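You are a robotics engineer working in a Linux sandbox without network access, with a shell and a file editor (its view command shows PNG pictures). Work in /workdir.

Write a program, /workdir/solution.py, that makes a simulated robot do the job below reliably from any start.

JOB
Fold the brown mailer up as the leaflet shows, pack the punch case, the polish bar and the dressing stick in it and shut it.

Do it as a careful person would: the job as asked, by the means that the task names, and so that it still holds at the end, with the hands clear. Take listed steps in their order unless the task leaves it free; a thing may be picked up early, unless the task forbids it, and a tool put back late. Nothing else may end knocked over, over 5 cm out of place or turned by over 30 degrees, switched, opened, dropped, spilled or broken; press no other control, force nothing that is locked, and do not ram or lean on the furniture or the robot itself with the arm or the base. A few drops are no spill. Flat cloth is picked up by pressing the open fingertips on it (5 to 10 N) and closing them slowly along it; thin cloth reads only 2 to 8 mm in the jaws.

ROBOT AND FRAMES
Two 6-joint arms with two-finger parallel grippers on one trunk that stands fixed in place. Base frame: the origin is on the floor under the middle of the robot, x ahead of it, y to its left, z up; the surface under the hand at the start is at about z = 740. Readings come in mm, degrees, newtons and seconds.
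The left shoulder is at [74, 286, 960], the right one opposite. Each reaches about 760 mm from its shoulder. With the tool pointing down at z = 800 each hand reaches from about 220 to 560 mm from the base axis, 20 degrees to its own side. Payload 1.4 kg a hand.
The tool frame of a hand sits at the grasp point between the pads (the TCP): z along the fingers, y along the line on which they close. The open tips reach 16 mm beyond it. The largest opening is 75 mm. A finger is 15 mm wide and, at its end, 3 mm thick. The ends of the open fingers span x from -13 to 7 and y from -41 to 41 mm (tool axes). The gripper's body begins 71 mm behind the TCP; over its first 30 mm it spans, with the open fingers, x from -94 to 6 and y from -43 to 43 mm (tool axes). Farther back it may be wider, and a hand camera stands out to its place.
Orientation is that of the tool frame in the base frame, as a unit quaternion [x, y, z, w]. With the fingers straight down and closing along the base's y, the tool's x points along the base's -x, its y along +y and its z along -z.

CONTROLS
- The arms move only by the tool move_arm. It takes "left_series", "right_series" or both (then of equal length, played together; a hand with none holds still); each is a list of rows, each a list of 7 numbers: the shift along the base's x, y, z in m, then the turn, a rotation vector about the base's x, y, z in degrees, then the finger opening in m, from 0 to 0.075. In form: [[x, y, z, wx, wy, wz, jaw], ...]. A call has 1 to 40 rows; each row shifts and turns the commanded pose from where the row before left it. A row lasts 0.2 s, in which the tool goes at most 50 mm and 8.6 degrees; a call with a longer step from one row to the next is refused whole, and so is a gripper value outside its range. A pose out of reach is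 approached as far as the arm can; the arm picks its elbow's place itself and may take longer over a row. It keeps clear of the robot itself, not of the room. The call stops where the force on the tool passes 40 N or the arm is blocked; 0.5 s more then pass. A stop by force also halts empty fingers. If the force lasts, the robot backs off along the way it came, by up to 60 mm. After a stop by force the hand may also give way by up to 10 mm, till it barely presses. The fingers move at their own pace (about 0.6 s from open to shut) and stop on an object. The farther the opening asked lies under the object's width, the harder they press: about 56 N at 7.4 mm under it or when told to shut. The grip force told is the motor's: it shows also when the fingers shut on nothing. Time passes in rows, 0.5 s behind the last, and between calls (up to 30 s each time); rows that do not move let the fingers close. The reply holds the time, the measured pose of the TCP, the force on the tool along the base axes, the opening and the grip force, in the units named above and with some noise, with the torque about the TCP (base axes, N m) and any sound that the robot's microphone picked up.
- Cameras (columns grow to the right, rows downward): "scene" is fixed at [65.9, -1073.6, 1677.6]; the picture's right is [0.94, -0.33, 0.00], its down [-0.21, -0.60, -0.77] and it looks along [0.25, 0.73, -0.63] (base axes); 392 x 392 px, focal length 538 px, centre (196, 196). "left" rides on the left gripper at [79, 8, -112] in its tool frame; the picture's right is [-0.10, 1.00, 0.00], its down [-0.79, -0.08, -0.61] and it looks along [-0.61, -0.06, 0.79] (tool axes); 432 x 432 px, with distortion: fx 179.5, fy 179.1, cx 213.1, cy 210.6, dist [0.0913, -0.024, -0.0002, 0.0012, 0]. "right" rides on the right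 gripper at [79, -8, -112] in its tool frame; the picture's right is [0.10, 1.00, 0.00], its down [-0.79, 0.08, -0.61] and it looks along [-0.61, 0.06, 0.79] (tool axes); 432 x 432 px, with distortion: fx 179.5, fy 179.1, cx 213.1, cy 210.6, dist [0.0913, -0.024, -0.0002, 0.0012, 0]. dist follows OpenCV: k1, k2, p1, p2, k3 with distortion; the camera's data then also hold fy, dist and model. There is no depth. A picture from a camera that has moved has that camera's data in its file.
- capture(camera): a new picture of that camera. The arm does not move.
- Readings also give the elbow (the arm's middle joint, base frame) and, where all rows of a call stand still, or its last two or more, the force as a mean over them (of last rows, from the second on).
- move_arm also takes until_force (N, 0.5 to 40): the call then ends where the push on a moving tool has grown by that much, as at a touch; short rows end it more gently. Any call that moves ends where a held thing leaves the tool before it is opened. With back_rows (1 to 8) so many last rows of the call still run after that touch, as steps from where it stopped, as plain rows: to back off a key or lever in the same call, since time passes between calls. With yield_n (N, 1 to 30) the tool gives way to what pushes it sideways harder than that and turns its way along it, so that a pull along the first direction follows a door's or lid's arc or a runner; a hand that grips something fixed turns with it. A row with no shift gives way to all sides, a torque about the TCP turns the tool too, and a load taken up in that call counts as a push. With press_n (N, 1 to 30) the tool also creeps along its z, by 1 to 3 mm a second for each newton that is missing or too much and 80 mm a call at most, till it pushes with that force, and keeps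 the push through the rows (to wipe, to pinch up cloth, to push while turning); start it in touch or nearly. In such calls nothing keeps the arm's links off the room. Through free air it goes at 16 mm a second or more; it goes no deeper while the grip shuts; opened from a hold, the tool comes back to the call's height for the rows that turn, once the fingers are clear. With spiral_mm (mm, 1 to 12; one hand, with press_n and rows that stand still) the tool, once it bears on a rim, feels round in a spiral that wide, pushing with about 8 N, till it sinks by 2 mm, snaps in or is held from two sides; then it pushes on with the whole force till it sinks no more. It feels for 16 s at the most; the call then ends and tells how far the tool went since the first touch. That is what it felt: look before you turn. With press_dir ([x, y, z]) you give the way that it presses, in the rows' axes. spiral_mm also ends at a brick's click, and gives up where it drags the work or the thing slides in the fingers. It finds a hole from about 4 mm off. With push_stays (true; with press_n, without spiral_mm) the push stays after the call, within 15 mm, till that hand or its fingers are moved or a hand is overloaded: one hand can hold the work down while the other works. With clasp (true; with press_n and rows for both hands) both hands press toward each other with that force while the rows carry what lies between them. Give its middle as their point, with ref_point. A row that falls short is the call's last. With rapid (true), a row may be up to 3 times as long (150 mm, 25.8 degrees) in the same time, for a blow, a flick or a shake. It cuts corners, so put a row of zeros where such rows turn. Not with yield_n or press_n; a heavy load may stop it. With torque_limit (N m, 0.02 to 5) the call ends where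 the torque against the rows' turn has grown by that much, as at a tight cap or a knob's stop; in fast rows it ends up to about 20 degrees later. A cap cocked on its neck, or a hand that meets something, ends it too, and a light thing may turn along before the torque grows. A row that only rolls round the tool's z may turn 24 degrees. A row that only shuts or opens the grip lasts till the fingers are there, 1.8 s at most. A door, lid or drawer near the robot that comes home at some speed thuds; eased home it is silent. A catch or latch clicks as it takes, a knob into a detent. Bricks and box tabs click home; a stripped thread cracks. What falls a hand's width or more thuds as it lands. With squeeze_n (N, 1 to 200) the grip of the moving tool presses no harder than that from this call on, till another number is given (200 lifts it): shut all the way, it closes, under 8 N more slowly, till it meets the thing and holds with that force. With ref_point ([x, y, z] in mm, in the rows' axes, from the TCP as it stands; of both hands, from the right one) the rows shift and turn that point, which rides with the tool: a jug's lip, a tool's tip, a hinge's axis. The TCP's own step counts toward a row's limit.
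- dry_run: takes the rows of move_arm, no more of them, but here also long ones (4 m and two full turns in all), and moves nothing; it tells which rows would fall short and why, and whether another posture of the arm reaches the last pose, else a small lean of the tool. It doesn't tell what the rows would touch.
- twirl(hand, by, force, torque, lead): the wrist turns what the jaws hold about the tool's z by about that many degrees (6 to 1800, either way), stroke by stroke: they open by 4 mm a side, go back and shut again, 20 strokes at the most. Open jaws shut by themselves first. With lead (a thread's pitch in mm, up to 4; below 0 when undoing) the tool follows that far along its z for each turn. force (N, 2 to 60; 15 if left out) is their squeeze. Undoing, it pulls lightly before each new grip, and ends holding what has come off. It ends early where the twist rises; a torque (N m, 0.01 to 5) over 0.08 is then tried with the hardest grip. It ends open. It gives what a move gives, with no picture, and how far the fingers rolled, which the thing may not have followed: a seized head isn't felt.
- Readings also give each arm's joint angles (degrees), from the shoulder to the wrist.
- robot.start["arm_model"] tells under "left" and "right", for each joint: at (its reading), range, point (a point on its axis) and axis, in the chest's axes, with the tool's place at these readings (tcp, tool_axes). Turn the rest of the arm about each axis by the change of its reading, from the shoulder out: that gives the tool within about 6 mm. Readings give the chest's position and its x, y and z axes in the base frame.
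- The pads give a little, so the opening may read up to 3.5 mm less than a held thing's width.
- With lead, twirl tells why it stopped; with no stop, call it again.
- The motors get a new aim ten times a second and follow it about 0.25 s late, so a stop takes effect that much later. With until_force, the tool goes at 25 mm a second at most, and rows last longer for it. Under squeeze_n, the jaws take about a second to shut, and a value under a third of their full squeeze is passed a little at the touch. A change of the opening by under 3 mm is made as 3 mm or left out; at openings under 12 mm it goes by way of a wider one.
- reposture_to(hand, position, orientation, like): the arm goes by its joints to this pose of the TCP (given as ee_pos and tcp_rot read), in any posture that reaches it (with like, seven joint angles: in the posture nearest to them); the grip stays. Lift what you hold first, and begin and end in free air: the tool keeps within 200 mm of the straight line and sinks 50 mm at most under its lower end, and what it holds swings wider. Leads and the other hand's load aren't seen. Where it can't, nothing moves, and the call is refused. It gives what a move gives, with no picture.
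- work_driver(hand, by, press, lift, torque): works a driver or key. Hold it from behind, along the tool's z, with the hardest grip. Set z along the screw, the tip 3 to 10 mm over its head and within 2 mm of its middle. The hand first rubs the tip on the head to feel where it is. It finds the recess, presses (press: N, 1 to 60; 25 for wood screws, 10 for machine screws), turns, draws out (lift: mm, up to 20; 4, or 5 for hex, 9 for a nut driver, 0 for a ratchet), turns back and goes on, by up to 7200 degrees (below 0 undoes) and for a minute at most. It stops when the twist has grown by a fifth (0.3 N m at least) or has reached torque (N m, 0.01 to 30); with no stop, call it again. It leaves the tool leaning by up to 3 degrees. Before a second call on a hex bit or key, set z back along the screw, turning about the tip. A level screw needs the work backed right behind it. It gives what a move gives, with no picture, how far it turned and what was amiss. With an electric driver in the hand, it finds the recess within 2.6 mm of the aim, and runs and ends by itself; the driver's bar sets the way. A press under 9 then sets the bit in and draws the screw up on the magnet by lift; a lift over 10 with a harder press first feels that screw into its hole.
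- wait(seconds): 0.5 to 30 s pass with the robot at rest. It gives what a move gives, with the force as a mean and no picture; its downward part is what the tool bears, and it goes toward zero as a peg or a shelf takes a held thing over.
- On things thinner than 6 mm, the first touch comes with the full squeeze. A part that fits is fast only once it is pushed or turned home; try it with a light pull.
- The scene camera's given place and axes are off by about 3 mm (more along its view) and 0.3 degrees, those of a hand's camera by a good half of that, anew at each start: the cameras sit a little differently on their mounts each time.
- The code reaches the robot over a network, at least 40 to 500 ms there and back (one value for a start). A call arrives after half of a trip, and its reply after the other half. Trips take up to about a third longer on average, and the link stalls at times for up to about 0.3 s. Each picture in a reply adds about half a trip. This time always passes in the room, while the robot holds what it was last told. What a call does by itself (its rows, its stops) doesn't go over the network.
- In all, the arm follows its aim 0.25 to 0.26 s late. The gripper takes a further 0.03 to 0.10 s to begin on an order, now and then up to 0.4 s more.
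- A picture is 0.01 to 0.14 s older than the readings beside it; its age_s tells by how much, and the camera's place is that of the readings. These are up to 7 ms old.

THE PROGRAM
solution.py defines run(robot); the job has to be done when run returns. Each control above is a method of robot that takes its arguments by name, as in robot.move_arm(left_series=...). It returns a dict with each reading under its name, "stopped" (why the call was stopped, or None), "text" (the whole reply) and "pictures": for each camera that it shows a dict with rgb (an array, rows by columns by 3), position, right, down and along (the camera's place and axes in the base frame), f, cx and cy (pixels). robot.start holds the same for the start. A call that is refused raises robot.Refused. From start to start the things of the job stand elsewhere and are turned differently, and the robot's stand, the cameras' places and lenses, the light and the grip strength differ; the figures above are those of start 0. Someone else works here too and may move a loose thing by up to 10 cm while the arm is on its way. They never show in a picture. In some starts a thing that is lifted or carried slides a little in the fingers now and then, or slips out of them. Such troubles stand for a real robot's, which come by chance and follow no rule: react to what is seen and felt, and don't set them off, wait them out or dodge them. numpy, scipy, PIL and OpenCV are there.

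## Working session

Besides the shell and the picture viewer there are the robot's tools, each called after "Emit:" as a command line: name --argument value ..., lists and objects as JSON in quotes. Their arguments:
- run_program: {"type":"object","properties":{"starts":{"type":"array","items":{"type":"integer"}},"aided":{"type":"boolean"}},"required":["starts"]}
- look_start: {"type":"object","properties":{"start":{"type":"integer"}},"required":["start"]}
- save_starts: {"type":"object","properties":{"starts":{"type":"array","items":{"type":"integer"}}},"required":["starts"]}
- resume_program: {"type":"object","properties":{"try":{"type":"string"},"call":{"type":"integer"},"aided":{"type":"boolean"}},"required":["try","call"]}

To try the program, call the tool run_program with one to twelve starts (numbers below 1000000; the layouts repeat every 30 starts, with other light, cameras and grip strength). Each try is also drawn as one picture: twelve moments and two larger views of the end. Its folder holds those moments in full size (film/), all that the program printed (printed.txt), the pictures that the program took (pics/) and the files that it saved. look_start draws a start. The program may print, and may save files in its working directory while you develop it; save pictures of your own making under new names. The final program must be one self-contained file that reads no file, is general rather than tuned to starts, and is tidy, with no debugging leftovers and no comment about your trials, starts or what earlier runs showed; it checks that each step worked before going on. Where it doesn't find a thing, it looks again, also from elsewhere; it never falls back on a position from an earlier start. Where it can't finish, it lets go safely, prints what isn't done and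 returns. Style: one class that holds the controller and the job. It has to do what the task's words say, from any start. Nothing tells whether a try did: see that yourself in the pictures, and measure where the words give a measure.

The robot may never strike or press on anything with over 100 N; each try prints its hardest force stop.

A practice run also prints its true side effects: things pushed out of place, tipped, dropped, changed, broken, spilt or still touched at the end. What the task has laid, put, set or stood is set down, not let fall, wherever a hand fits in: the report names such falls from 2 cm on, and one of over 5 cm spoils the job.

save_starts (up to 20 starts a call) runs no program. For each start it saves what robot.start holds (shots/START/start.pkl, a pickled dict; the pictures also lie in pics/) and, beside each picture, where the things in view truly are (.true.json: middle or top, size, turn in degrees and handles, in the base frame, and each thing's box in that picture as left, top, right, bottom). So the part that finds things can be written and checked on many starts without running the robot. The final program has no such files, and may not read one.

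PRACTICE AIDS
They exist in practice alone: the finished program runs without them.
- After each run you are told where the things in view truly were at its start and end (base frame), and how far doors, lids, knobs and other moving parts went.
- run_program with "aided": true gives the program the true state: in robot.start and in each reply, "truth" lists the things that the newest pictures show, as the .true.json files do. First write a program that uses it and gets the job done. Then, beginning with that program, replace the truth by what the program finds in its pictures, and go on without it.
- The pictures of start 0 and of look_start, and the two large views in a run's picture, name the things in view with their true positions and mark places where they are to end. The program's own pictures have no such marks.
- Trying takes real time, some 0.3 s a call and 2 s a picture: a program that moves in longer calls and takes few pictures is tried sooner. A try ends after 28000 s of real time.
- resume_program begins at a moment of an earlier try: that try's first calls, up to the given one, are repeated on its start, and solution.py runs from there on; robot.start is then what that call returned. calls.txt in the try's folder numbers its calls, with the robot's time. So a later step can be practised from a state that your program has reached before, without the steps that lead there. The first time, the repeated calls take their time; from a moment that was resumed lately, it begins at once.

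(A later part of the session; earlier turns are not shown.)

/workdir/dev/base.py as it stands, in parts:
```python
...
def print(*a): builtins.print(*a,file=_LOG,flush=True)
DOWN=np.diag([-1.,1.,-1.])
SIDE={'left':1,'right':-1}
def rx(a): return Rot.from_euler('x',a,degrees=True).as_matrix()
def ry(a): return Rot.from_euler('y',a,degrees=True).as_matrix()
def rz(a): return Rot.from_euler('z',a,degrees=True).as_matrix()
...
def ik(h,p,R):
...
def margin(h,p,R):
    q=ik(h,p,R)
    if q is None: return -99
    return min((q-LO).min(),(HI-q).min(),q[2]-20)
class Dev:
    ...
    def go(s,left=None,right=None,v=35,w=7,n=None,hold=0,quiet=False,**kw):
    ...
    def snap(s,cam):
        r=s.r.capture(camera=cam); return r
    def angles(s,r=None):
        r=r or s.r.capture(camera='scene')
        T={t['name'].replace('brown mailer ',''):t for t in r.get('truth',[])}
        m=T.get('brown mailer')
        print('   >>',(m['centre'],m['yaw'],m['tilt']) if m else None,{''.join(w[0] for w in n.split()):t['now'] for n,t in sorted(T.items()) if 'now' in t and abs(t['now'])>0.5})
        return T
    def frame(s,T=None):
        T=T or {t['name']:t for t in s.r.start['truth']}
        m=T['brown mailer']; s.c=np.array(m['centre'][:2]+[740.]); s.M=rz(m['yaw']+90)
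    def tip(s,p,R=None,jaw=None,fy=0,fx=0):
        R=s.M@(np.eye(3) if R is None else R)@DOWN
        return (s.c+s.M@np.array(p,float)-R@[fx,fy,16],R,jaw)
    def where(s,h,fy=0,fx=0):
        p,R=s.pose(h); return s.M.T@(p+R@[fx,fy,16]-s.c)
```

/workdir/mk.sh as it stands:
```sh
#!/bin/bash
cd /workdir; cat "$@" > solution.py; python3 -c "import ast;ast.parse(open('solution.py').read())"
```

View /workdir/v/a.png

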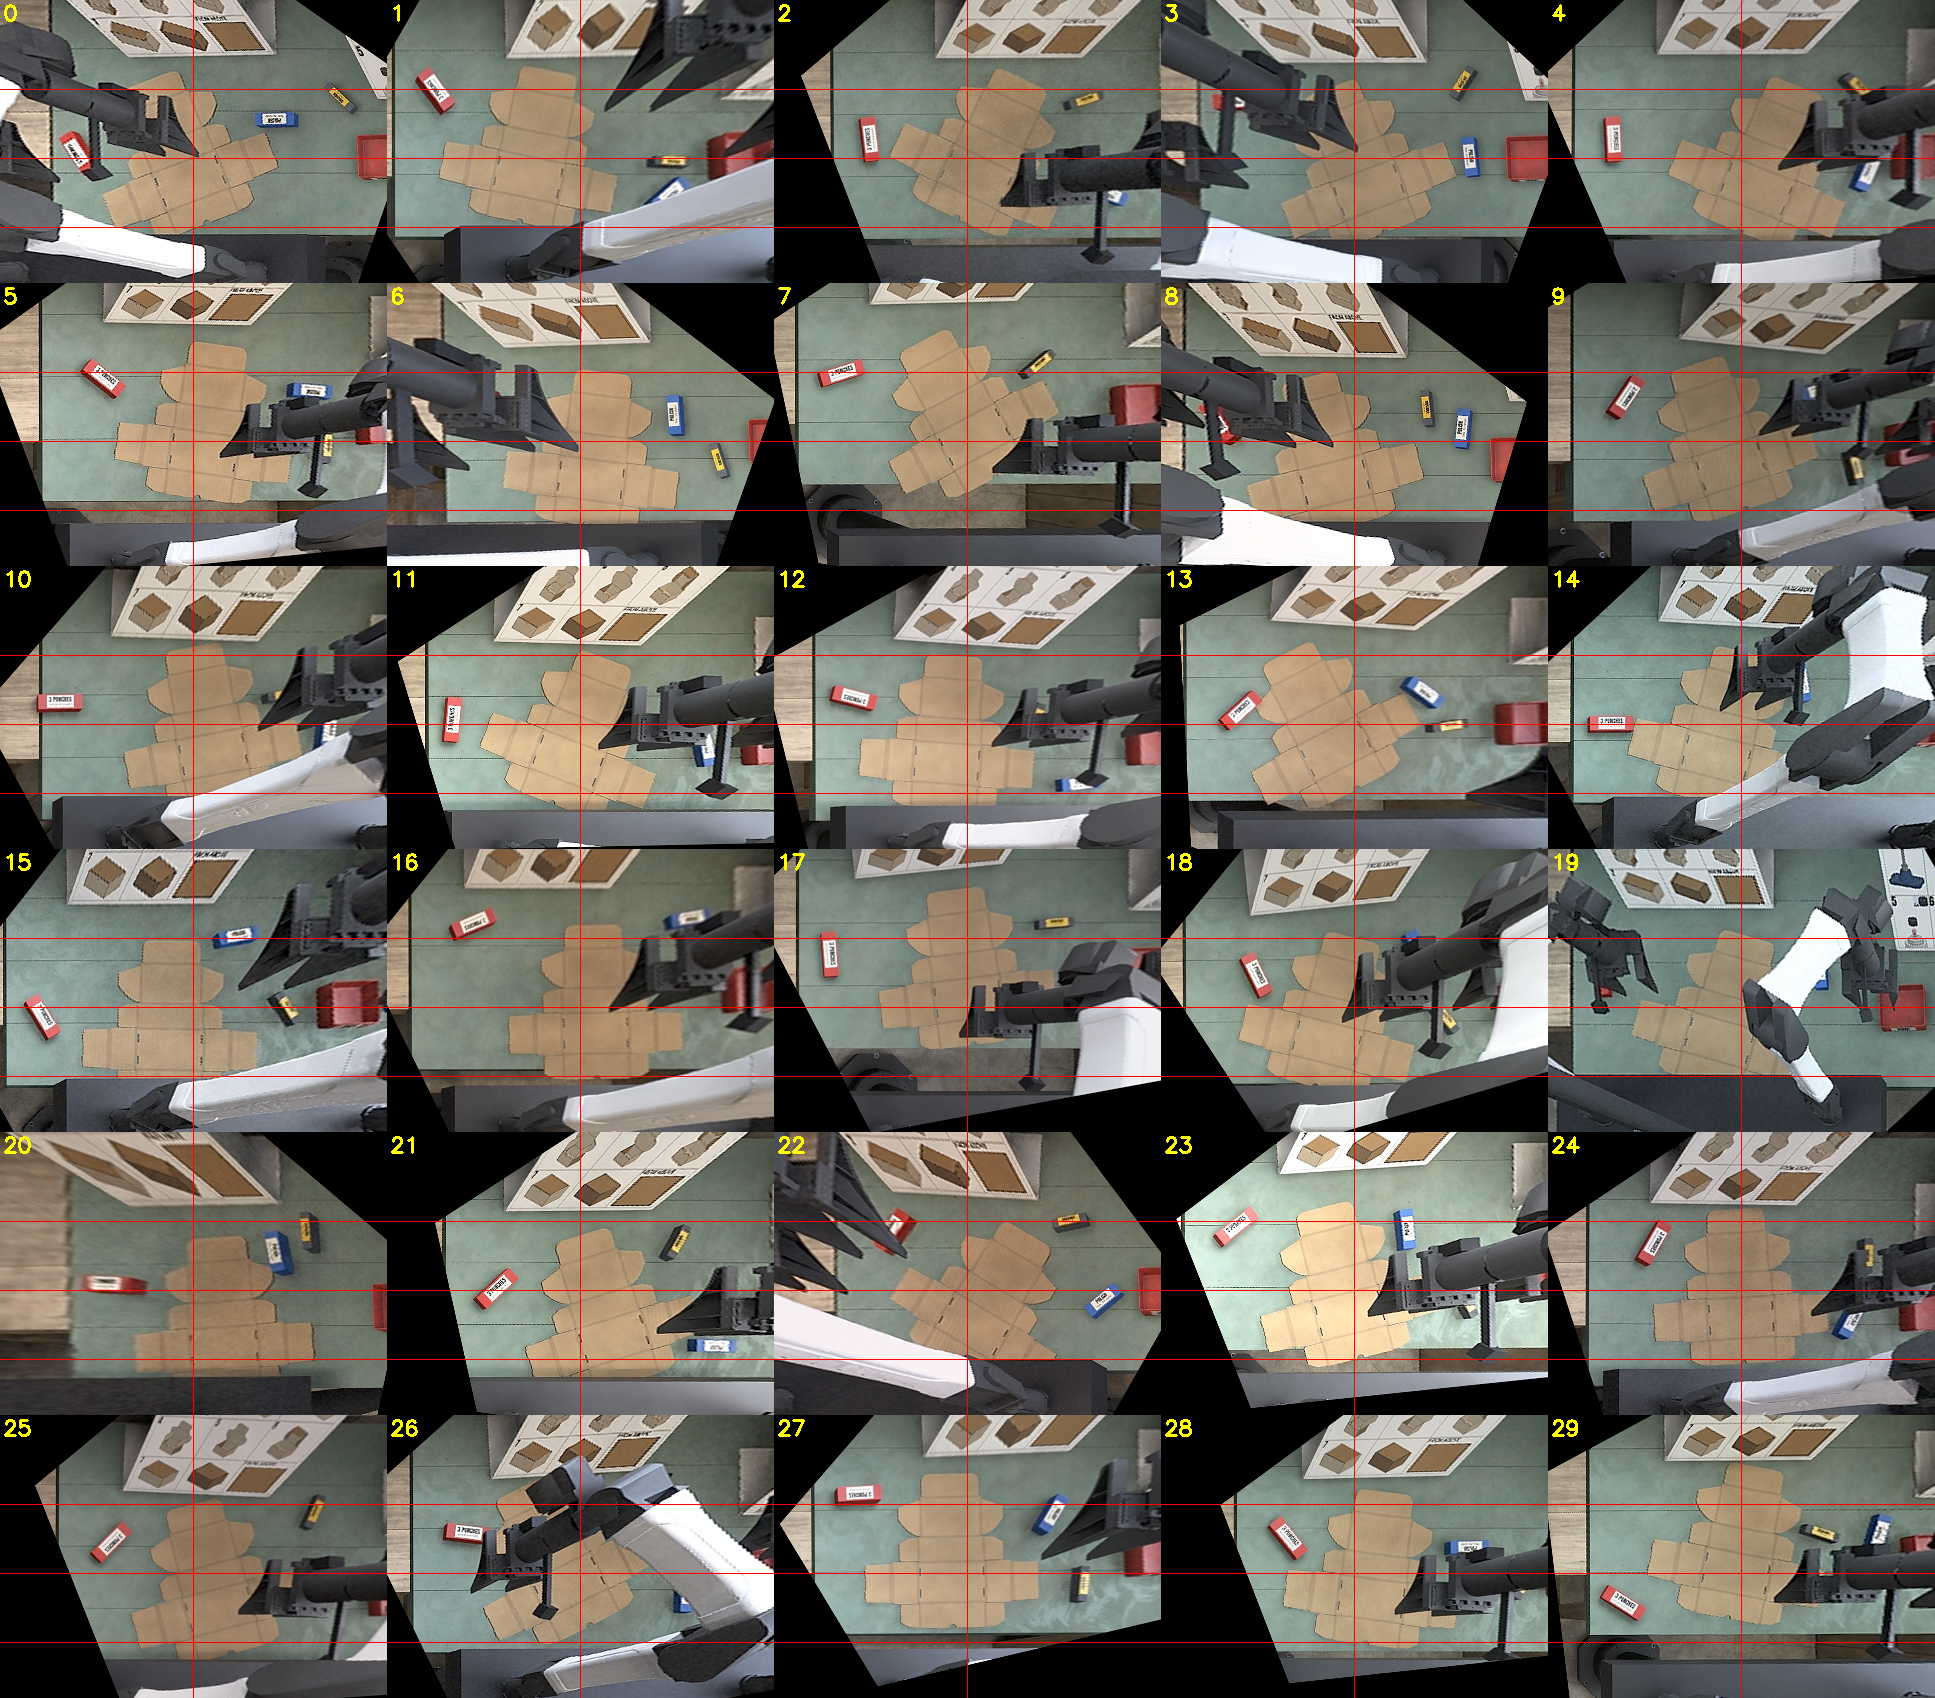

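```bash
cd /workdir
cat > dev/e2.py <<'EOF'
def run(robot):
    d=Dev(robot); d.frame()
    J=30; fy=-J/2
    Q=lambda t: rx(t)@rz(-15)@ry(-10)
    T=lambda p,t=18,j=J: d.tip(p,Q(t),j,-j/2,6)
    print(Q(18)@DOWN)
    def A(a,r,off=0,t=18,x=-88,j=J):
        a=np.radians(a); return T([x,-95-r*np.cos(a)-off*np.sin(a),1.5+r*np.sin(a)-off*np.cos(a)],t,j)
    H=lambda z,x=-45: d.tip([x,50,z],rx(-20),0)
    print(ik('left',*H(3)[:2]),ik('right',*A(0,55)[:2]))
    d.go(left=H(120),right=T([-88,-165,120]))
    d.go(left=H(15))
    d.go(left=H(3),v=4)
    d.go(left=(None,None),hold=8,press_n=20,push_stays=True,press_dir=[0,0,-1])
    W=lambda: print(d.where('right',fy,6),d.last['right_force'],d.where('left'),d.last['left_force'])
    d.go(right=T([-88,-165,30]),quiet=True)
    d.go(right=T([-88,-165,-4]),v=8,quiet=True); W()
    d.go(right=T([-88,-150+18,-2]),v=4,quiet=True); W()
    d.snap('right'); d.snap('scene')
    for a in (10,20,30,40,50,60):
        d.go(right=A(a,37,-4),v=8,quiet=True); W()
        d.angles(d.last)
        if a in (20,60): d.snap('right'); d.snap('scene')
    d.go(right=A(45,80,0),v=8,quiet=True); d.angles(d.last)
    d.snap('right'); d.snap('scene')
EOF
./mk.sh dev/base.py dev/e2.py
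```

```text
(no output)
```

Emit:
run_program --starts '[27]' --aided true

```text
start 27: the program ran to its end; ended at 27 s after 22 calls; force stops 0; side effects: parcel is still touched; picture: runs/012_start27/film.png
truly, at the start (base frame, mm): brown mailer middle [372.0, 45.0, 741.0], turned -89.0 degrees; punch case middle [620.0, 321.0, 748.0], turned 93.0 degrees; brown mailer inside top [376.0, 45.0, 743.0], turned -89.0 degrees; polish bar middle [560.0, -230.0, 748.0], turned 149.0 degrees; dressing stick middle [361.0, -315.0, 748.0], turned -6.0 degrees; brown mailer right inner wall middle [376.0, -169.0, 741.0], turned to 0.0 degrees (shut 90.0, open 0.0); brown mailer right wall top middle [375.0, -130.0, 741.0], turned to 0.0 degrees (shut 90.0, open 0.0); brown mailer right outer wall middle [375.0, -90.0, 741.0], turned to -0.0 degrees (shut 90.0, open 0.0); brown mailer left front ear middle [276.0, 165.0, 741.0], turned to -0.0 degrees (shut 90.0, open 0.0); brown mailer left outer wall middle [370.0, 180.0, 741.0], turned to -0.0 degrees (shut 90.0, open 0.0); brown mailer right back ear middle [469.0, -75.0, 741.0], turned to 0.0 degrees (shut 90.0, open 0.0); brown mailer front wall middle [277.0, 43.0, 741.0], turned to -0.0 degrees (shut 90.0, open 0.0); brown mailer right front ear middle [280.0, -78.0, 741.0], turned to -0.0 degrees (shut 90.0, open 0.0); brown mailer left wall top middle [370.0, 220.0, 741.0], turned to 0.0 degrees (shut 90.0, open 0.0); brown mailer left inner wall middle [369.0, 259.0, 741.0], turned to 0.0 degrees (shut 90.0, open 0.0); brown mailer left back ear middle [465.0, 168.0, 741.0], turned to 0.0 degrees (shut 90.0, open 0.0)
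truly, at the end (base frame, mm): brown mailer middle [373.0, 44.0, 741.0], turned -89.0 degrees; punch case middle [620.0, 321.0, 748.0], turned 93.0 degrees; brown mailer inside top [377.0, 44.0, 743.0], turned -89.0 degrees; polish bar middle [560.0, -230.0, 748.0], turned 149.0 degrees; dressing stick middle [361.0, -315.0, 748.0], turned -6.0 degrees; brown mailer right front ear middle [281.0, -79.0, 742.0], turned to 0.0 degrees (shut 90.0, open 0.0); brown mailer front wall middle [277.0, 42.0, 741.0], turned to 0.0 degrees (shut 90.0, open 0.0); brown mailer left front ear middle [276.0, 164.0, 742.0], turned to 0.0 degrees (shut 90.0, open 0.0); brown mailer left outer wall middle [370.0, 179.0, 742.0], turned to 0.0 degrees (shut 90.0, open 0.0); brown mailer right outer wall middle [375.0, -91.0, 742.0], turned to 0.0 degrees (shut 90.0, open 0.0); brown mailer right wall top middle [376.0, -131.0, 742.0], turned to -0.0 degrees (shut 90.0, open 0.0); brown mailer left wall top middle [370.0, 219.0, 742.0], turned to -0.0 degrees (shut 90.0, open 0.0); brown mailer right inner wall middle [376.0, -170.0, 742.0], turned to -0.0 degrees (shut 90.0, open 0.0); brown mailer back wall middle [468.0, 46.0, 742.0], turned to -0.0 degrees (shut 90.0, open 0.0); brown mailer left back ear middle [465.0, 167.0, 741.0], turned to 0.0 degrees (shut 90.0, open 0.0); brown mailer left inner wall middle [369.0, 258.0, 742.0], turned to -0.0 degrees (shut 90.0, open 0.0)
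truly, parts that move: brown mailer right inner wall turns from 90 (shut) to 0 (open) degrees: 0 at the start, 0 to 0 on the way, -0 at the end; brown mailer right wall top turns from 90 (shut) to 0 (open) degrees: 0 at the start, 0 to 0 on the way, -0 at the end; brown mailer right outer wall turns from 90 (shut) to 0 (open) degrees: -0 at the start, -0 to -0 on the way, 0 at the end; brown mailer left front ear turns from 90 (shut) to 0 (open) degrees: -0 at the start, -0 to -0 on the way, 0 at the end; brown mailer left outer wall turns from 90 (shut) to 0 (open) degrees: -0 at the start, -0 to -0 on the way, 0 at the end; brown mailer right back ear turns from 90 (shut) to 0 (open) degrees: 0 at the start, 0 to 0 on the way, 0 at the end; brown mailer front wall turns from 90 (shut) to 0 (open) degrees: -0 at the start, -0 to -0 on the way, 0 at the end; brown mailer right front ear turns from 90 (shut) to 0 (open) degrees: -0 at the start, -0 to -0 on the way, 0 at the end
```

```bash
cd /workdir; cat runs/012*/log.txt;  python3 mont.py 012 right s=1.5 k=4 r=4,99 c=100,150,330,330
```

```text
[[-1.   0.3  0.2]
 [ 0.3  0.9  0.3]
 [-0.1  0.3 -1. ]]
[ 24.8  33.6 120.   17.5  72.1  27.2] [ 30.3  23.3 136.    4.6  81.6  47. ]
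t1.7 l tip[-42.1  50.  122.4] err[ 2.8 -0.1  2.5] [ 0.4 -0.5  0.2] F[0.5, -0.6, 1.4] jaw 0.0
t1.7 r tip[ -77.2 -152.7  126.6] err[1.2 0.4 1.6] [-0.2  0.2 -0. ] F[4.7, 2.5, 0.0] jaw 29.9
t3.2 l tip[-40.6  50.   16.3] err[4.3 0.  1.4] [ 0.3 -0.4  0.2] F[-1.6, -1.5, 2.7] jaw 0.0
t4.6 l tip[-41.2  49.6   5.5] err[ 3.7 -0.4  2.6] [ 0.3 -0.5  0.2] F[-0.7, -1.8, 1.2] jaw 0.0
t7.3 l tip[-41.6  48.6   1.8] err[ 3.7 -0.9 -1.4] [-1.9  1.1  0.9] F[-1.9, 4.6, 18.5] jaw 0.0
[ -87.1 -163.9    2.1] [-2.6, -2.3, 7.8] [-41.4  48.4   1.6] [-3.9, 7.6, 20.2]
[ -87.7 -160.8    1.4] [-1.5, -8.6, 13.3] [-41.4  48.3   1.6] [-3.1, 7.3, 21.2]
[ -90.2 -137.6    8.1] [2.3, 1.1, -2.5] [-41.5  47.9   1.5] [-3.3, 8.0, 22.0]
   >> ([373.0, 44.0, 741.0], -89.0, 0) {}
[ -87.2 -131.    15.4] [-0.3, -0.4, -1.2] [-41.5  47.9   1.6] [-3.0, 7.4, 22.0]
   >> ([373.0, 44.0, 741.0], -89.0, 0) {}
[ -87.9 -128.    20.6] [-1.2, -2.8, -0.4] [-41.5  47.9   1.4] [-3.3, 8.3, 20.6]
   >> ([373.0, 44.0, 741.0], -89.0, 0) {}
[ -89.3 -122.7   24.9] [-1.9, -2.9, 0.1] [-41.5  47.9   1.4] [-2.6, 7.5, 21.9]
   >> ([373.0, 44.0, 741.0], -89.0, 0) {}
[ -89.  -116.3   29.6] [-0.4, -0.2, -1.6] [-41.4  47.8   1.4] [-3.2, 8.1, 20.4]
   >> ([373.0, 44.0, 741.0], -89.0, 0) {}
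[ -89.1 -110.4   33.1] [-1.1, -2.6, -0.6] [-41.4  47.8   1.4] [-3.1, 7.5, 21.5]
   >> ([373.0, 44.0, 741.0], -89.0, 0) {}
   >> ([373.0, 44.0, 741.0], -89.0, 0) {}
runs/012_start27 (270, 1380, 3)
```

View /workdir/v/a.png

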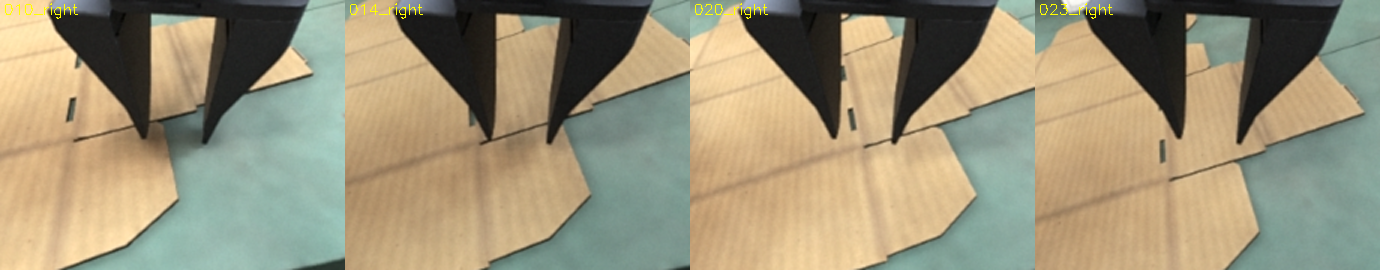

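```bash
cd /workdir
cat > dev/e4.py <<'EOF'
def run(robot):
    d=Dev(robot); import pickle; log=[]; d.frame()
    rng=np.random.default_rng(1)
    for h in ('right','left'):
        s=SIDE[h]; o='left' if h=='right' else 'right'
        d.go(**{o:([280,-s*380,950],DOWN,75)},quiet=True)
        n=0
        while n<26:
            R=rx(-s*rng.uniform(-10,45))@ry(rng.uniform(-35,10))@rz(-s*rng.uniform(-40,110))@DOWN
            tip=np.array([rng.uniform(290,500),s*rng.uniform(-60,220),rng.uniform(780,870)])
            p=tip-16*R[:,2]
            if margin(h,p,R)<6: continue
            cam=p+R@[79,0,-112]; a=R@[-0.3,0,0.95]; hit=cam+a*(740-cam[2])/a[2]; m=d.M.T@(hit-d.c)
            if not(-90<m[0]<150 and abs(m[1])<150) or cam[0]<230 or (p-166*R[:,2]-44*R[:,0])[0]<270: continue
            d.go(**{h:(p,R,75)},hold=2,w=8.5,v=45,quiet=True); st=d.last
            log.append((h,st,d.snap(h)['pictures'][h])); n+=1
    pickle.dump((robot.start,log),open('log.pkl','wb'))
EOF
./mk.sh dev/base.py dev/e4.py
```

```text
(no output)
```

Emit:
run_program --starts '[27,24]' --aided true

```text
start 27: the program ran to its end; ended at 168 s after 106 calls; force stops 0; side effects: none; picture: runs/013_start27/film.png
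truly, at the start (base frame, mm): brown mailer middle [372.0, 45.0, 741.0], turned -89.0 degrees; punch case middle [620.0, 321.0, 748.0], turned 93.0 degrees; brown mailer inside top [376.0, 45.0, 743.0], turned -89.0 degrees; polish bar middle [560.0, -230.0, 748.0], turned 149.0 degrees; dressing stick middle [361.0, -315.0, 748.0], turned -6.0 degrees; brown mailer right inner wall middle [376.0, -169.0, 741.0], turned to 0.0 degrees (shut 90.0, open 0.0); brown mailer right wall top middle [375.0, -130.0, 741.0], turned to 0.0 degrees (shut 90.0, open 0.0); brown mailer right outer wall middle [375.0, -90.0, 741.0], turned to -0.0 degrees (shut 90.0, open 0.0); brown mailer left front ear middle [276.0, 165.0, 741.0], turned to -0.0 degrees (shut 90.0, open 0.0); brown mailer left outer wall middle [370.0, 180.0, 741.0], turned to -0.0 degrees (shut 90.0, open 0.0); brown mailer right back ear middle [469.0, -75.0, 741.0], turned to 0.0 degrees (shut 90.0, open 0.0); brown mailer front wall middle [277.0, 43.0, 741.0], turned to -0.0 degrees (shut 90.0, open 0.0); brown mailer right front ear middle [280.0, -78.0, 741.0], turned to -0.0 degrees (shut 90.0, open 0.0); brown mailer left wall top middle [370.0, 220.0, 741.0], turned to 0.0 degrees (shut 90.0, open 0.0); brown mailer left inner wall middle [369.0, 259.0, 741.0], turned to 0.0 degrees (shut 90.0, open 0.0); brown mailer left back ear middle [465.0, 168.0, 741.0], turned to 0.0 degrees (shut 90.0, open 0.0)
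truly, at the end (base frame, mm): brown mailer middle [372.0, 45.0, 741.0], turned -89.0 degrees; punch case middle [620.0, 321.0, 748.0], turned 93.0 degrees; brown mailer inside top [376.0, 45.0, 743.0], turned -89.0 degrees; polish bar middle [560.0, -230.0, 748.0], turned 149.0 degrees; dressing stick middle [361.0, -315.0, 748.0], turned -6.0 degrees; brown mailer left wall top middle [370.0, 220.0, 741.0], turned to 0.0 degrees (shut 90.0, open 0.0); brown mailer left outer wall middle [370.0, 180.0, 741.0], turned to -0.0 degrees (shut 90.0, open 0.0); brown mailer left inner wall middle [369.0, 259.0, 741.0], turned to 0.0 degrees (shut 90.0, open 0.0); brown mailer left back ear middle [465.0, 168.0, 741.0], turned to 0.0 degrees (shut 90.0, open 0.0); brown mailer left front ear middle [276.0, 165.0, 741.0], turned to -0.0 degrees (shut 90.0, open 0.0); brown mailer left lid wing middle [560.0, 162.0, 741.0], turned to 0.0 degrees (shut 90.0, open 0.0); brown mailer back wall middle [468.0, 47.0, 741.0], turned to -0.0 degrees (shut 90.0, open 0.0); brown mailer front wall middle [277.0, 43.0, 741.0], turned to -0.0 degrees (shut 90.0, open 0.0); brown mailer lid middle [562.0, 48.0, 741.0], turned to -0.0 degrees (shut 90.0, open 0.0); scrap tray middle [445.0, -520.0, 755.0], turned -88.0 degrees; brown mailer right back ear middle [469.0, -75.0, 741.0], turned to 0.0 degrees (shut 90.0, open 0.0)
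truly, parts that move: brown mailer right inner wall turns from 90 (shut) to 0 (open) degrees: 0 at the start, 0 to 0 on the way, 0 at the end; brown mailer right wall top turns from 90 (shut) to 0 (open) degrees: 0 at the start, 0 to 0 on the way, 0 at the end; brown mailer right outer wall turns from 90 (shut) to 0 (open) degrees: -0 at the start, -0 to -0 on the way, -0 at the end; brown mailer left front ear turns from 90 (shut) to 0 (open) degrees: -0 at the start, -0 to -0 on the way, -0 at the end; brown mailer left outer wall turns from 90 (shut) to 0 (open) degrees: -0 at the start, -0 to -0 on the way, -0 at the end; brown mailer right back ear turns from 90 (shut) to 0 (open) degrees: 0 at the start, 0 to 0 on the way, 0 at the end; brown mailer front wall turns from 90 (shut) to 0 (open) degrees: -0 at the start, -0 to -0 on the way, -0 at the end; brown mailer right front ear turns from 90 (shut) to 0 (open) degrees: -0 at the start, -0 to -0 on the way, -0 at the end

start 24: the program ran to its end; ended at 131 s after 106 calls; force stops 0; side effects: none; picture: runs/013_start24/film.png
truly, at the start (base frame, mm): brown mailer middle [322.0, 2.0, 741.0], turned -86.0 degrees; punch case middle [534.0, 263.0, 748.0], turned 150.0 degrees; brown mailer inside top [326.0, 3.0, 743.0], turned -86.0 degrees; polish bar middle [317.0, -302.0, 748.0], turned 153.0 degrees; dressing stick middle [496.0, -345.0, 748.0], turned -1.0 degrees; brown mailer right inner wall middle [335.0, -211.0, 741.0], turned to 0.0 degrees (shut 90.0, open 0.0); brown mailer right wall top middle [333.0, -172.0, 741.0], turned to 0.0 degrees (shut 90.0, open 0.0); brown mailer right outer wall middle [330.0, -132.0, 741.0], turned to -0.0 degrees (shut 90.0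, open 0.0); brown mailer right front ear middle [236.0, -125.0, 741.0], turned to -0.0 degrees (shut 90.0, open 0.0); brown mailer left front ear middle [221.0, 118.0, 741.0], turned to -0.0 degrees (shut 90.0, open 0.0); brown mailer right back ear middle [423.0, -113.0, 741.0], turned to 0.0 degrees (shut 90.0, open 0.0); brown mailer left outer wall middle [314.0, 137.0, 741.0], turned to -0.0 degrees (shut 90.0, open 0.0); brown mailer front wall middle [227.0, -3.0, 741.0], turned to -0.0 degrees (shut 90.0, open 0.0); brown mailer left wall top middle [311.0, 177.0, 741.0], turned to 0.0 degrees (shut 90.0, open 0.0); brown mailer left inner wall middle [309.0, 216.0, 741.0], turned to 0.0 degrees (shut 90.0, open 0.0); brown mailer left back ear middle [409.0, 129.0, 741.0], turned to 0.0 degrees (shut 90.0, open 0.0)
truly, at the end (base frame, mm): brown mailer middle [322.0, 2.0, 741.0], turned -86.0 degrees; punch case middle [534.0, 263.0, 748.0], turned 150.0 degrees; brown mailer inside top [326.0, 3.0, 743.0], turned -86.0 degrees; polish bar middle [317.0, -302.0, 748.0], turned 153.0 degrees; dressing stick middle [496.0, -345.0, 748.0], turned -1.0 degrees; brown mailer left back ear middle [409.0, 129.0, 741.0], turned to 0.0 degrees (shut 90.0, open 0.0); brown mailer back wall middle [418.0, 8.0, 741.0], turned to -0.0 degrees (shut 90.0, open 0.0); brown mailer left lid wing middle [504.0, 128.0, 741.0], turned to 0.0 degrees (shut 90.0, open 0.0); brown mailer left outer wall middle [314.0, 137.0, 741.0], turned to -0.0 degrees (shut 90.0, open 0.0); brown mailer left wall top middle [311.0, 177.0, 741.0], turned to 0.0 degrees (shut 90.0, open 0.0); brown mailer lid middle [511.0, 14.0, 741.0], turned to -0.0 degrees (shut 90.0, open 0.0); brown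 mailer left inner wall middle [309.0, 216.0, 741.0], turned to 0.0 degrees (shut 90.0, open 0.0); brown mailer left front ear middle [221.0, 118.0, 741.0], turned to -0.0 degrees (shut 90.0, open 0.0); brown mailer tuck flap middle [601.0, 19.0, 741.0], turned to -0.0 degrees (shut 90.0, open 0.0); brown mailer right back ear middle [423.0, -113.0, 741.0], turned to 0.0 degrees (shut 90.0, open 0.0); brown mailer front wall middle [227.0, -3.0, 741.0], turned to -0.0 degrees (shut 90.0, open 0.0)
truly, parts that move: brown mailer right inner wall turns from 90 (shut) to 0 (open) degrees: 0 at the start, 0 to 0 on the way, 0 at the end; brown mailer right wall top turns from 90 (shut) to 0 (open) degrees: 0 at the start, 0 to 0 on the way, 0 at the end; brown mailer right outer wall turns from 90 (shut) to 0 (open) degrees: -0 at the start, -0 to -0 on the way, -0 at the end; brown mailer right front ear turns from 90 (shut) to 0 (open) degrees: -0 at the start, -0 to -0 on the way, -0 at the end; brown mailer left front ear turns from 90 (shut) to 0 (open) degrees: -0 at the start, -0 to -0 on the way, -0 at the end; brown mailer right back ear turns from 90 (shut) to 0 (open) degrees: 0 at the start, 0 to 0 on the way, 0 at the end; brown mailer left outer wall turns from 90 (shut) to 0 (open) degrees: -0 at the start, -0 to -0 on the way, -0 at the end; brown mailer front wall turns from 90 (shut) to 0 (open) degrees: -0 at the start, -0 to -0 on the way, -0 at the end
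```

```bash
cd /workdir && ls . dev runs && cat dev/base.py && cat dev/vis0.py && cat mont.py && cat mk.sh
```

```text
.:
dev
kin0.py
mk.sh
mont.py
pics
runs
shots
solution.py
start0
v

dev:
base.py
e1.py
e2.py
e3.py
e4.py
vis0.py

runs:
003_start0
004_start0
005_start27
006_start27
007_start27
008_start27
009_start27
010_start27
011_start27
012_start27
013_start24
013_start27
import numpy as np, json, cv2
from scipy.spatial.transform import Rotation as Rot
np.set_printoptions(precision=1,suppress=True,linewidth=200)
import builtins
_LOG=open('log.txt','w')
def print(*a): builtins.print(*a,file=_LOG,flush=True)
DOWN=np.diag([-1.,1.,-1.])
SIDE={'left':1,'right':-1}
def rx(a): return Rot.from_euler('x',a,degrees=True).as_matrix()
def ry(a): return Rot.from_euler('y',a,degrees=True).as_matrix()
def rz(a): return Rot.from_euler('z',a,degrees=True).as_matrix()
LO=np.array([-148,-88,2,-88,2,-118.]); HI=np.array([173,118,175,88,178,118.])
def ik(h,p,R):
    s=SIDE[h]
    W=np.asarray(p,float)-44*R[:,0]-166.3*R[:,2]-[60,300*s,960]
    psi=np.degrees(np.arctan2(W[1],W[0]))
    phi,al,ga=Rot.from_matrix(rz(-psi)@R@DOWN).as_euler('YXZ',degrees=True)
    r=np.hypot(W[0],W[1])-20+74*np.sin(np.radians(phi)); z=W[2]+74*np.cos(np.radians(phi))
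    d=np.hypot(r,z); L1,L2=264,252.24
    c=(d*d-L1*L1-L2*L2)/(2*L1*L2)
    if c>1: return None
    e=np.arccos(c)
    q2=np.degrees(np.arctan2(r,z)-np.arctan2(L2*np.sin(e),L1+L2*c))
    q3=np.degrees(e)+13.76
    return np.array([-s*psi,q2,q3,phi+180-q2-q3,90+s*al,s*ga])
def margin(h,p,R):
    q=ik(h,p,R)
    if q is None: return -99
    return min((q-LO).min(),(HI-q).min(),q[2]-20)
class Dev:
    def __init__(s,robot):
        s.r=robot; s.last=robot.start
        s.cmd={h:s.pose(h) for h in SIDE}
        s.jaw={h:s.last[h+'_gripper_width'] for h in SIDE}
    def pose(s,h): return np.array(s.last[h+'_ee_pos'],float),Rot.from_quat(s.last[h+'_tcp_rot']).as_matrix()
    def rows(s,h,path,v,w,n=None):
        p0,R0=s.cmd[h]; out=[]; j=s.jaw[h]
        for wp in path:
            p,R=wp[:2]; p=p0 if p is None else np.array(p,float); R=R0 if R is None else R
            if len(wp)>2 and wp[2] is not None: j=wp[2]
            d=p-p0; rv=Rot.from_matrix(R@R0.T).as_rotvec(degrees=True)
            k=n or int(max(1,np.ceil(np.linalg.norm(d)/v),np.ceil(np.linalg.norm(rv)/w)))
            out+=[list(d/k/1000)+list(rv/k)+[min(j,75)/1000]]*k
            p0,R0=p,R
        s.cmd[h]=(p0,R0); s.jaw[h]=j
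        return out
    def go(s,left=None,right=None,v=35,w=7,n=None,hold=0,quiet=False,**kw):
        ser={h:s.rows(h,pa if isinstance(pa,list) else [pa],v,w,n) for h,pa in (('left',left),('right',right)) if pa is not None}
        N=max(map(len,ser.values()))+hold
        for h in ser: ser[h]+=[[0]*6+[ser[h][-1][6]]]*(N-len(ser[h]))
        for i in range(0,N,40):
            s.last=s.r.move_arm(**{h+'_series':ser[h][i:i+40] for h in ser},**kw)
            extra=[l for l in s.last['text'].split('\n') if not l.startswith(('stops so far','left_','right_','chest','time','left joints','right joints'))]
            if s.last['stopped'] or any('out of reach' in l for l in extra):
                for h in ser: s.cmd[h]=s.pose(h)
                break
        if not quiet:
            for h in ser: s.show(h)
        if extra or s.last['stopped']: print('   !!',[e[:110] for e in extra])
        return s.last
    def show(s,h):
        p,R=s.pose(h); c,C=s.cmd[h]
        print(f"t{s.last['time']} {h[0]} tip{s.where(h) if hasattr(s,'M') else p} err{p-c} {Rot.from_matrix(R@C.T).as_rotvec(degrees=True)} F{s.last[h+'_force']} jaw {s.last[h+'_gripper_width']}")
    def snap(s,cam):
        r=s.r.capture(camera=cam); return r
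    def angles(s,r=None):
        r=r or s.r.capture(camera='scene')
        T={t['name'].replace('brown mailer ',''):t for t in r.get('truth',[])}
        m=T.get('brown mailer')
        print('   >>',(m['centre'],m['yaw'],m['tilt']) if m else None,{''.join(w[0] for w in n.split()):t['now'] for n,t in sorted(T.items()) if 'now' in t and abs(t['now'])>0.5})
        return T
    def frame(s,T=None):
        T=T or {t['name']:t for t in s.r.start['truth']}
        m=T['brown mailer']; s.c=np.array(m['centre'][:2]+[740.]); s.M=rz(m['yaw']+90)
    def tip(s,p,R=None,jaw=None,fy=0,fx=0):
        R=s.M@(np.eye(3) if R is None else R)@DOWN
        return (s.c+s.M@np.array(p,float)-R@[fx,fy,16],R,jaw)
    def where(s,h,fy=0,fx=0):
        p,R=s.pose(h); return s.M.T@(p+R@[fx,fy,16]-s.c)
import cv2,numpy as np,pickle
from scipy.spatial.transform import Rotation as Rot
def project(pic,P):
    d=np.asarray(P,float)-pic['position']
    z=d@pic['along']; zz=np.maximum(z,1e-3); x=d@pic['right']/zz; y=d@pic['down']/zz
    k=pic.get('dist',np.zeros(5)); r2=np.minimum(x*x+y*y,3.2); g=1+k[0]*r2+k[1]*r2*r2
    xd=x*g+2*k[2]*x*y+k[3]*(r2+2*x*x); yd=y*g+k[2]*(r2+2*y*y)+2*k[3]*x*y
    return np.stack([pic['f']*xd+pic['cx'],pic.get('fy',pic['f'])*yd+pic['cy']],-1)
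def ortho(pic,c,yaw,z,xr,yr,sc):
    xs=np.arange(xr[1],xr[0],-1/sc); ys=np.arange(yr[1],yr[0],-1/sc)
    X,Y=np.meshgrid(xs,ys,indexing='ij'); a=np.radians(yaw)
    P=np.stack([c[0]+X*np.cos(a)-Y*np.sin(a),c[1]+X*np.sin(a)+Y*np.cos(a),0*X+z],-1)
    uv=project(pic,P).astype(np.float32)
    return cv2.remap(pic['rgb'][...,::-1].copy(),uv[...,0],uv[...,1],cv2.INTER_CUBIC)
def grid(im,xr,yr,sc,step=50):
    for x in range(int(np.ceil(xr[0]/step))*step,xr[1],step):
        v=int((xr[1]-x)*sc); cv2.line(im,(0,v),(im.shape[1],v),(0,0,255),1); cv2.putText(im,str(x),(2,v-2),0,0.4,(255,255,255),1)
    for y in range(int(np.ceil(yr[0]/step))*step,yr[1],step):
        u=int((yr[1]-y)*sc); cv2.line(im,(u,0),(u,im.shape[0]),(0,0,255),1); cv2.putText(im,str(y),(u+2,10),0,0.4,(255,255,255),1)
    return im
import sys,glob,cv2,numpy as np
# mont.py run cam [cols scale crop(x0,y0,x1,y1) first last]
run=sorted(glob.glob(f'runs/{sys.argv[1]}*'))[-1]; cam=sys.argv[2]
kw=dict(a.split('=') for a in sys.argv[3:])
fs=sorted(glob.glob(f'{run}/pics/*_{cam}.png')) if cam!='film' else sorted(glob.glob(f'{run}/film/*.png'))
if 'n' in kw:
    ns=set(int(x) for x in kw['n'].split(',')); fs=[f for f in fs if int(f.split('/')[-1].split('_')[0]) in ns]
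if 'r' in kw:
    a,b=map(int,kw['r'].split(',')); fs=[f for f in fs if a<=int(f.split('/')[-1].split('_')[0])<=b]
if 'last' in kw: fs=fs[-int(kw['last']):]
ims=[]
for f in fs:
    im=cv2.imread(f)
    if 'left' in f or 'right' in f: im=im[::-1,::-1].copy()
    if cam=='*': im=cv2.resize(im,(432,432))
    if 'c' in kw: x0,y0,x1,y1=map(int,kw['c'].split(',')); im=im[y0:y1,x0:x1]
    s=float(kw.get('s',1)); im=cv2.resize(im,None,fx=s,fy=s,interpolation=cv2.INTER_CUBIC if s>1 else cv2.INTER_AREA)
    cv2.putText(im,f.split('/')[-1][:-4],(3,14),0,0.5,(0,255,255),1); ims.append(im)
k=int(kw.get('k',4))
while len(ims)%k: ims.append(0*ims[0])
out=np.vstack([np.hstack(ims[i:i+k]) for i in range(0,len(ims),k)]); cv2.imwrite(kw.get('o','v/a.png'),out); print(run,out.shape)
#!/bin/bash
cd /workdir; cat "$@" > solution.py; python3 -c "import ast;ast.parse(open('solution.py').read())"
```

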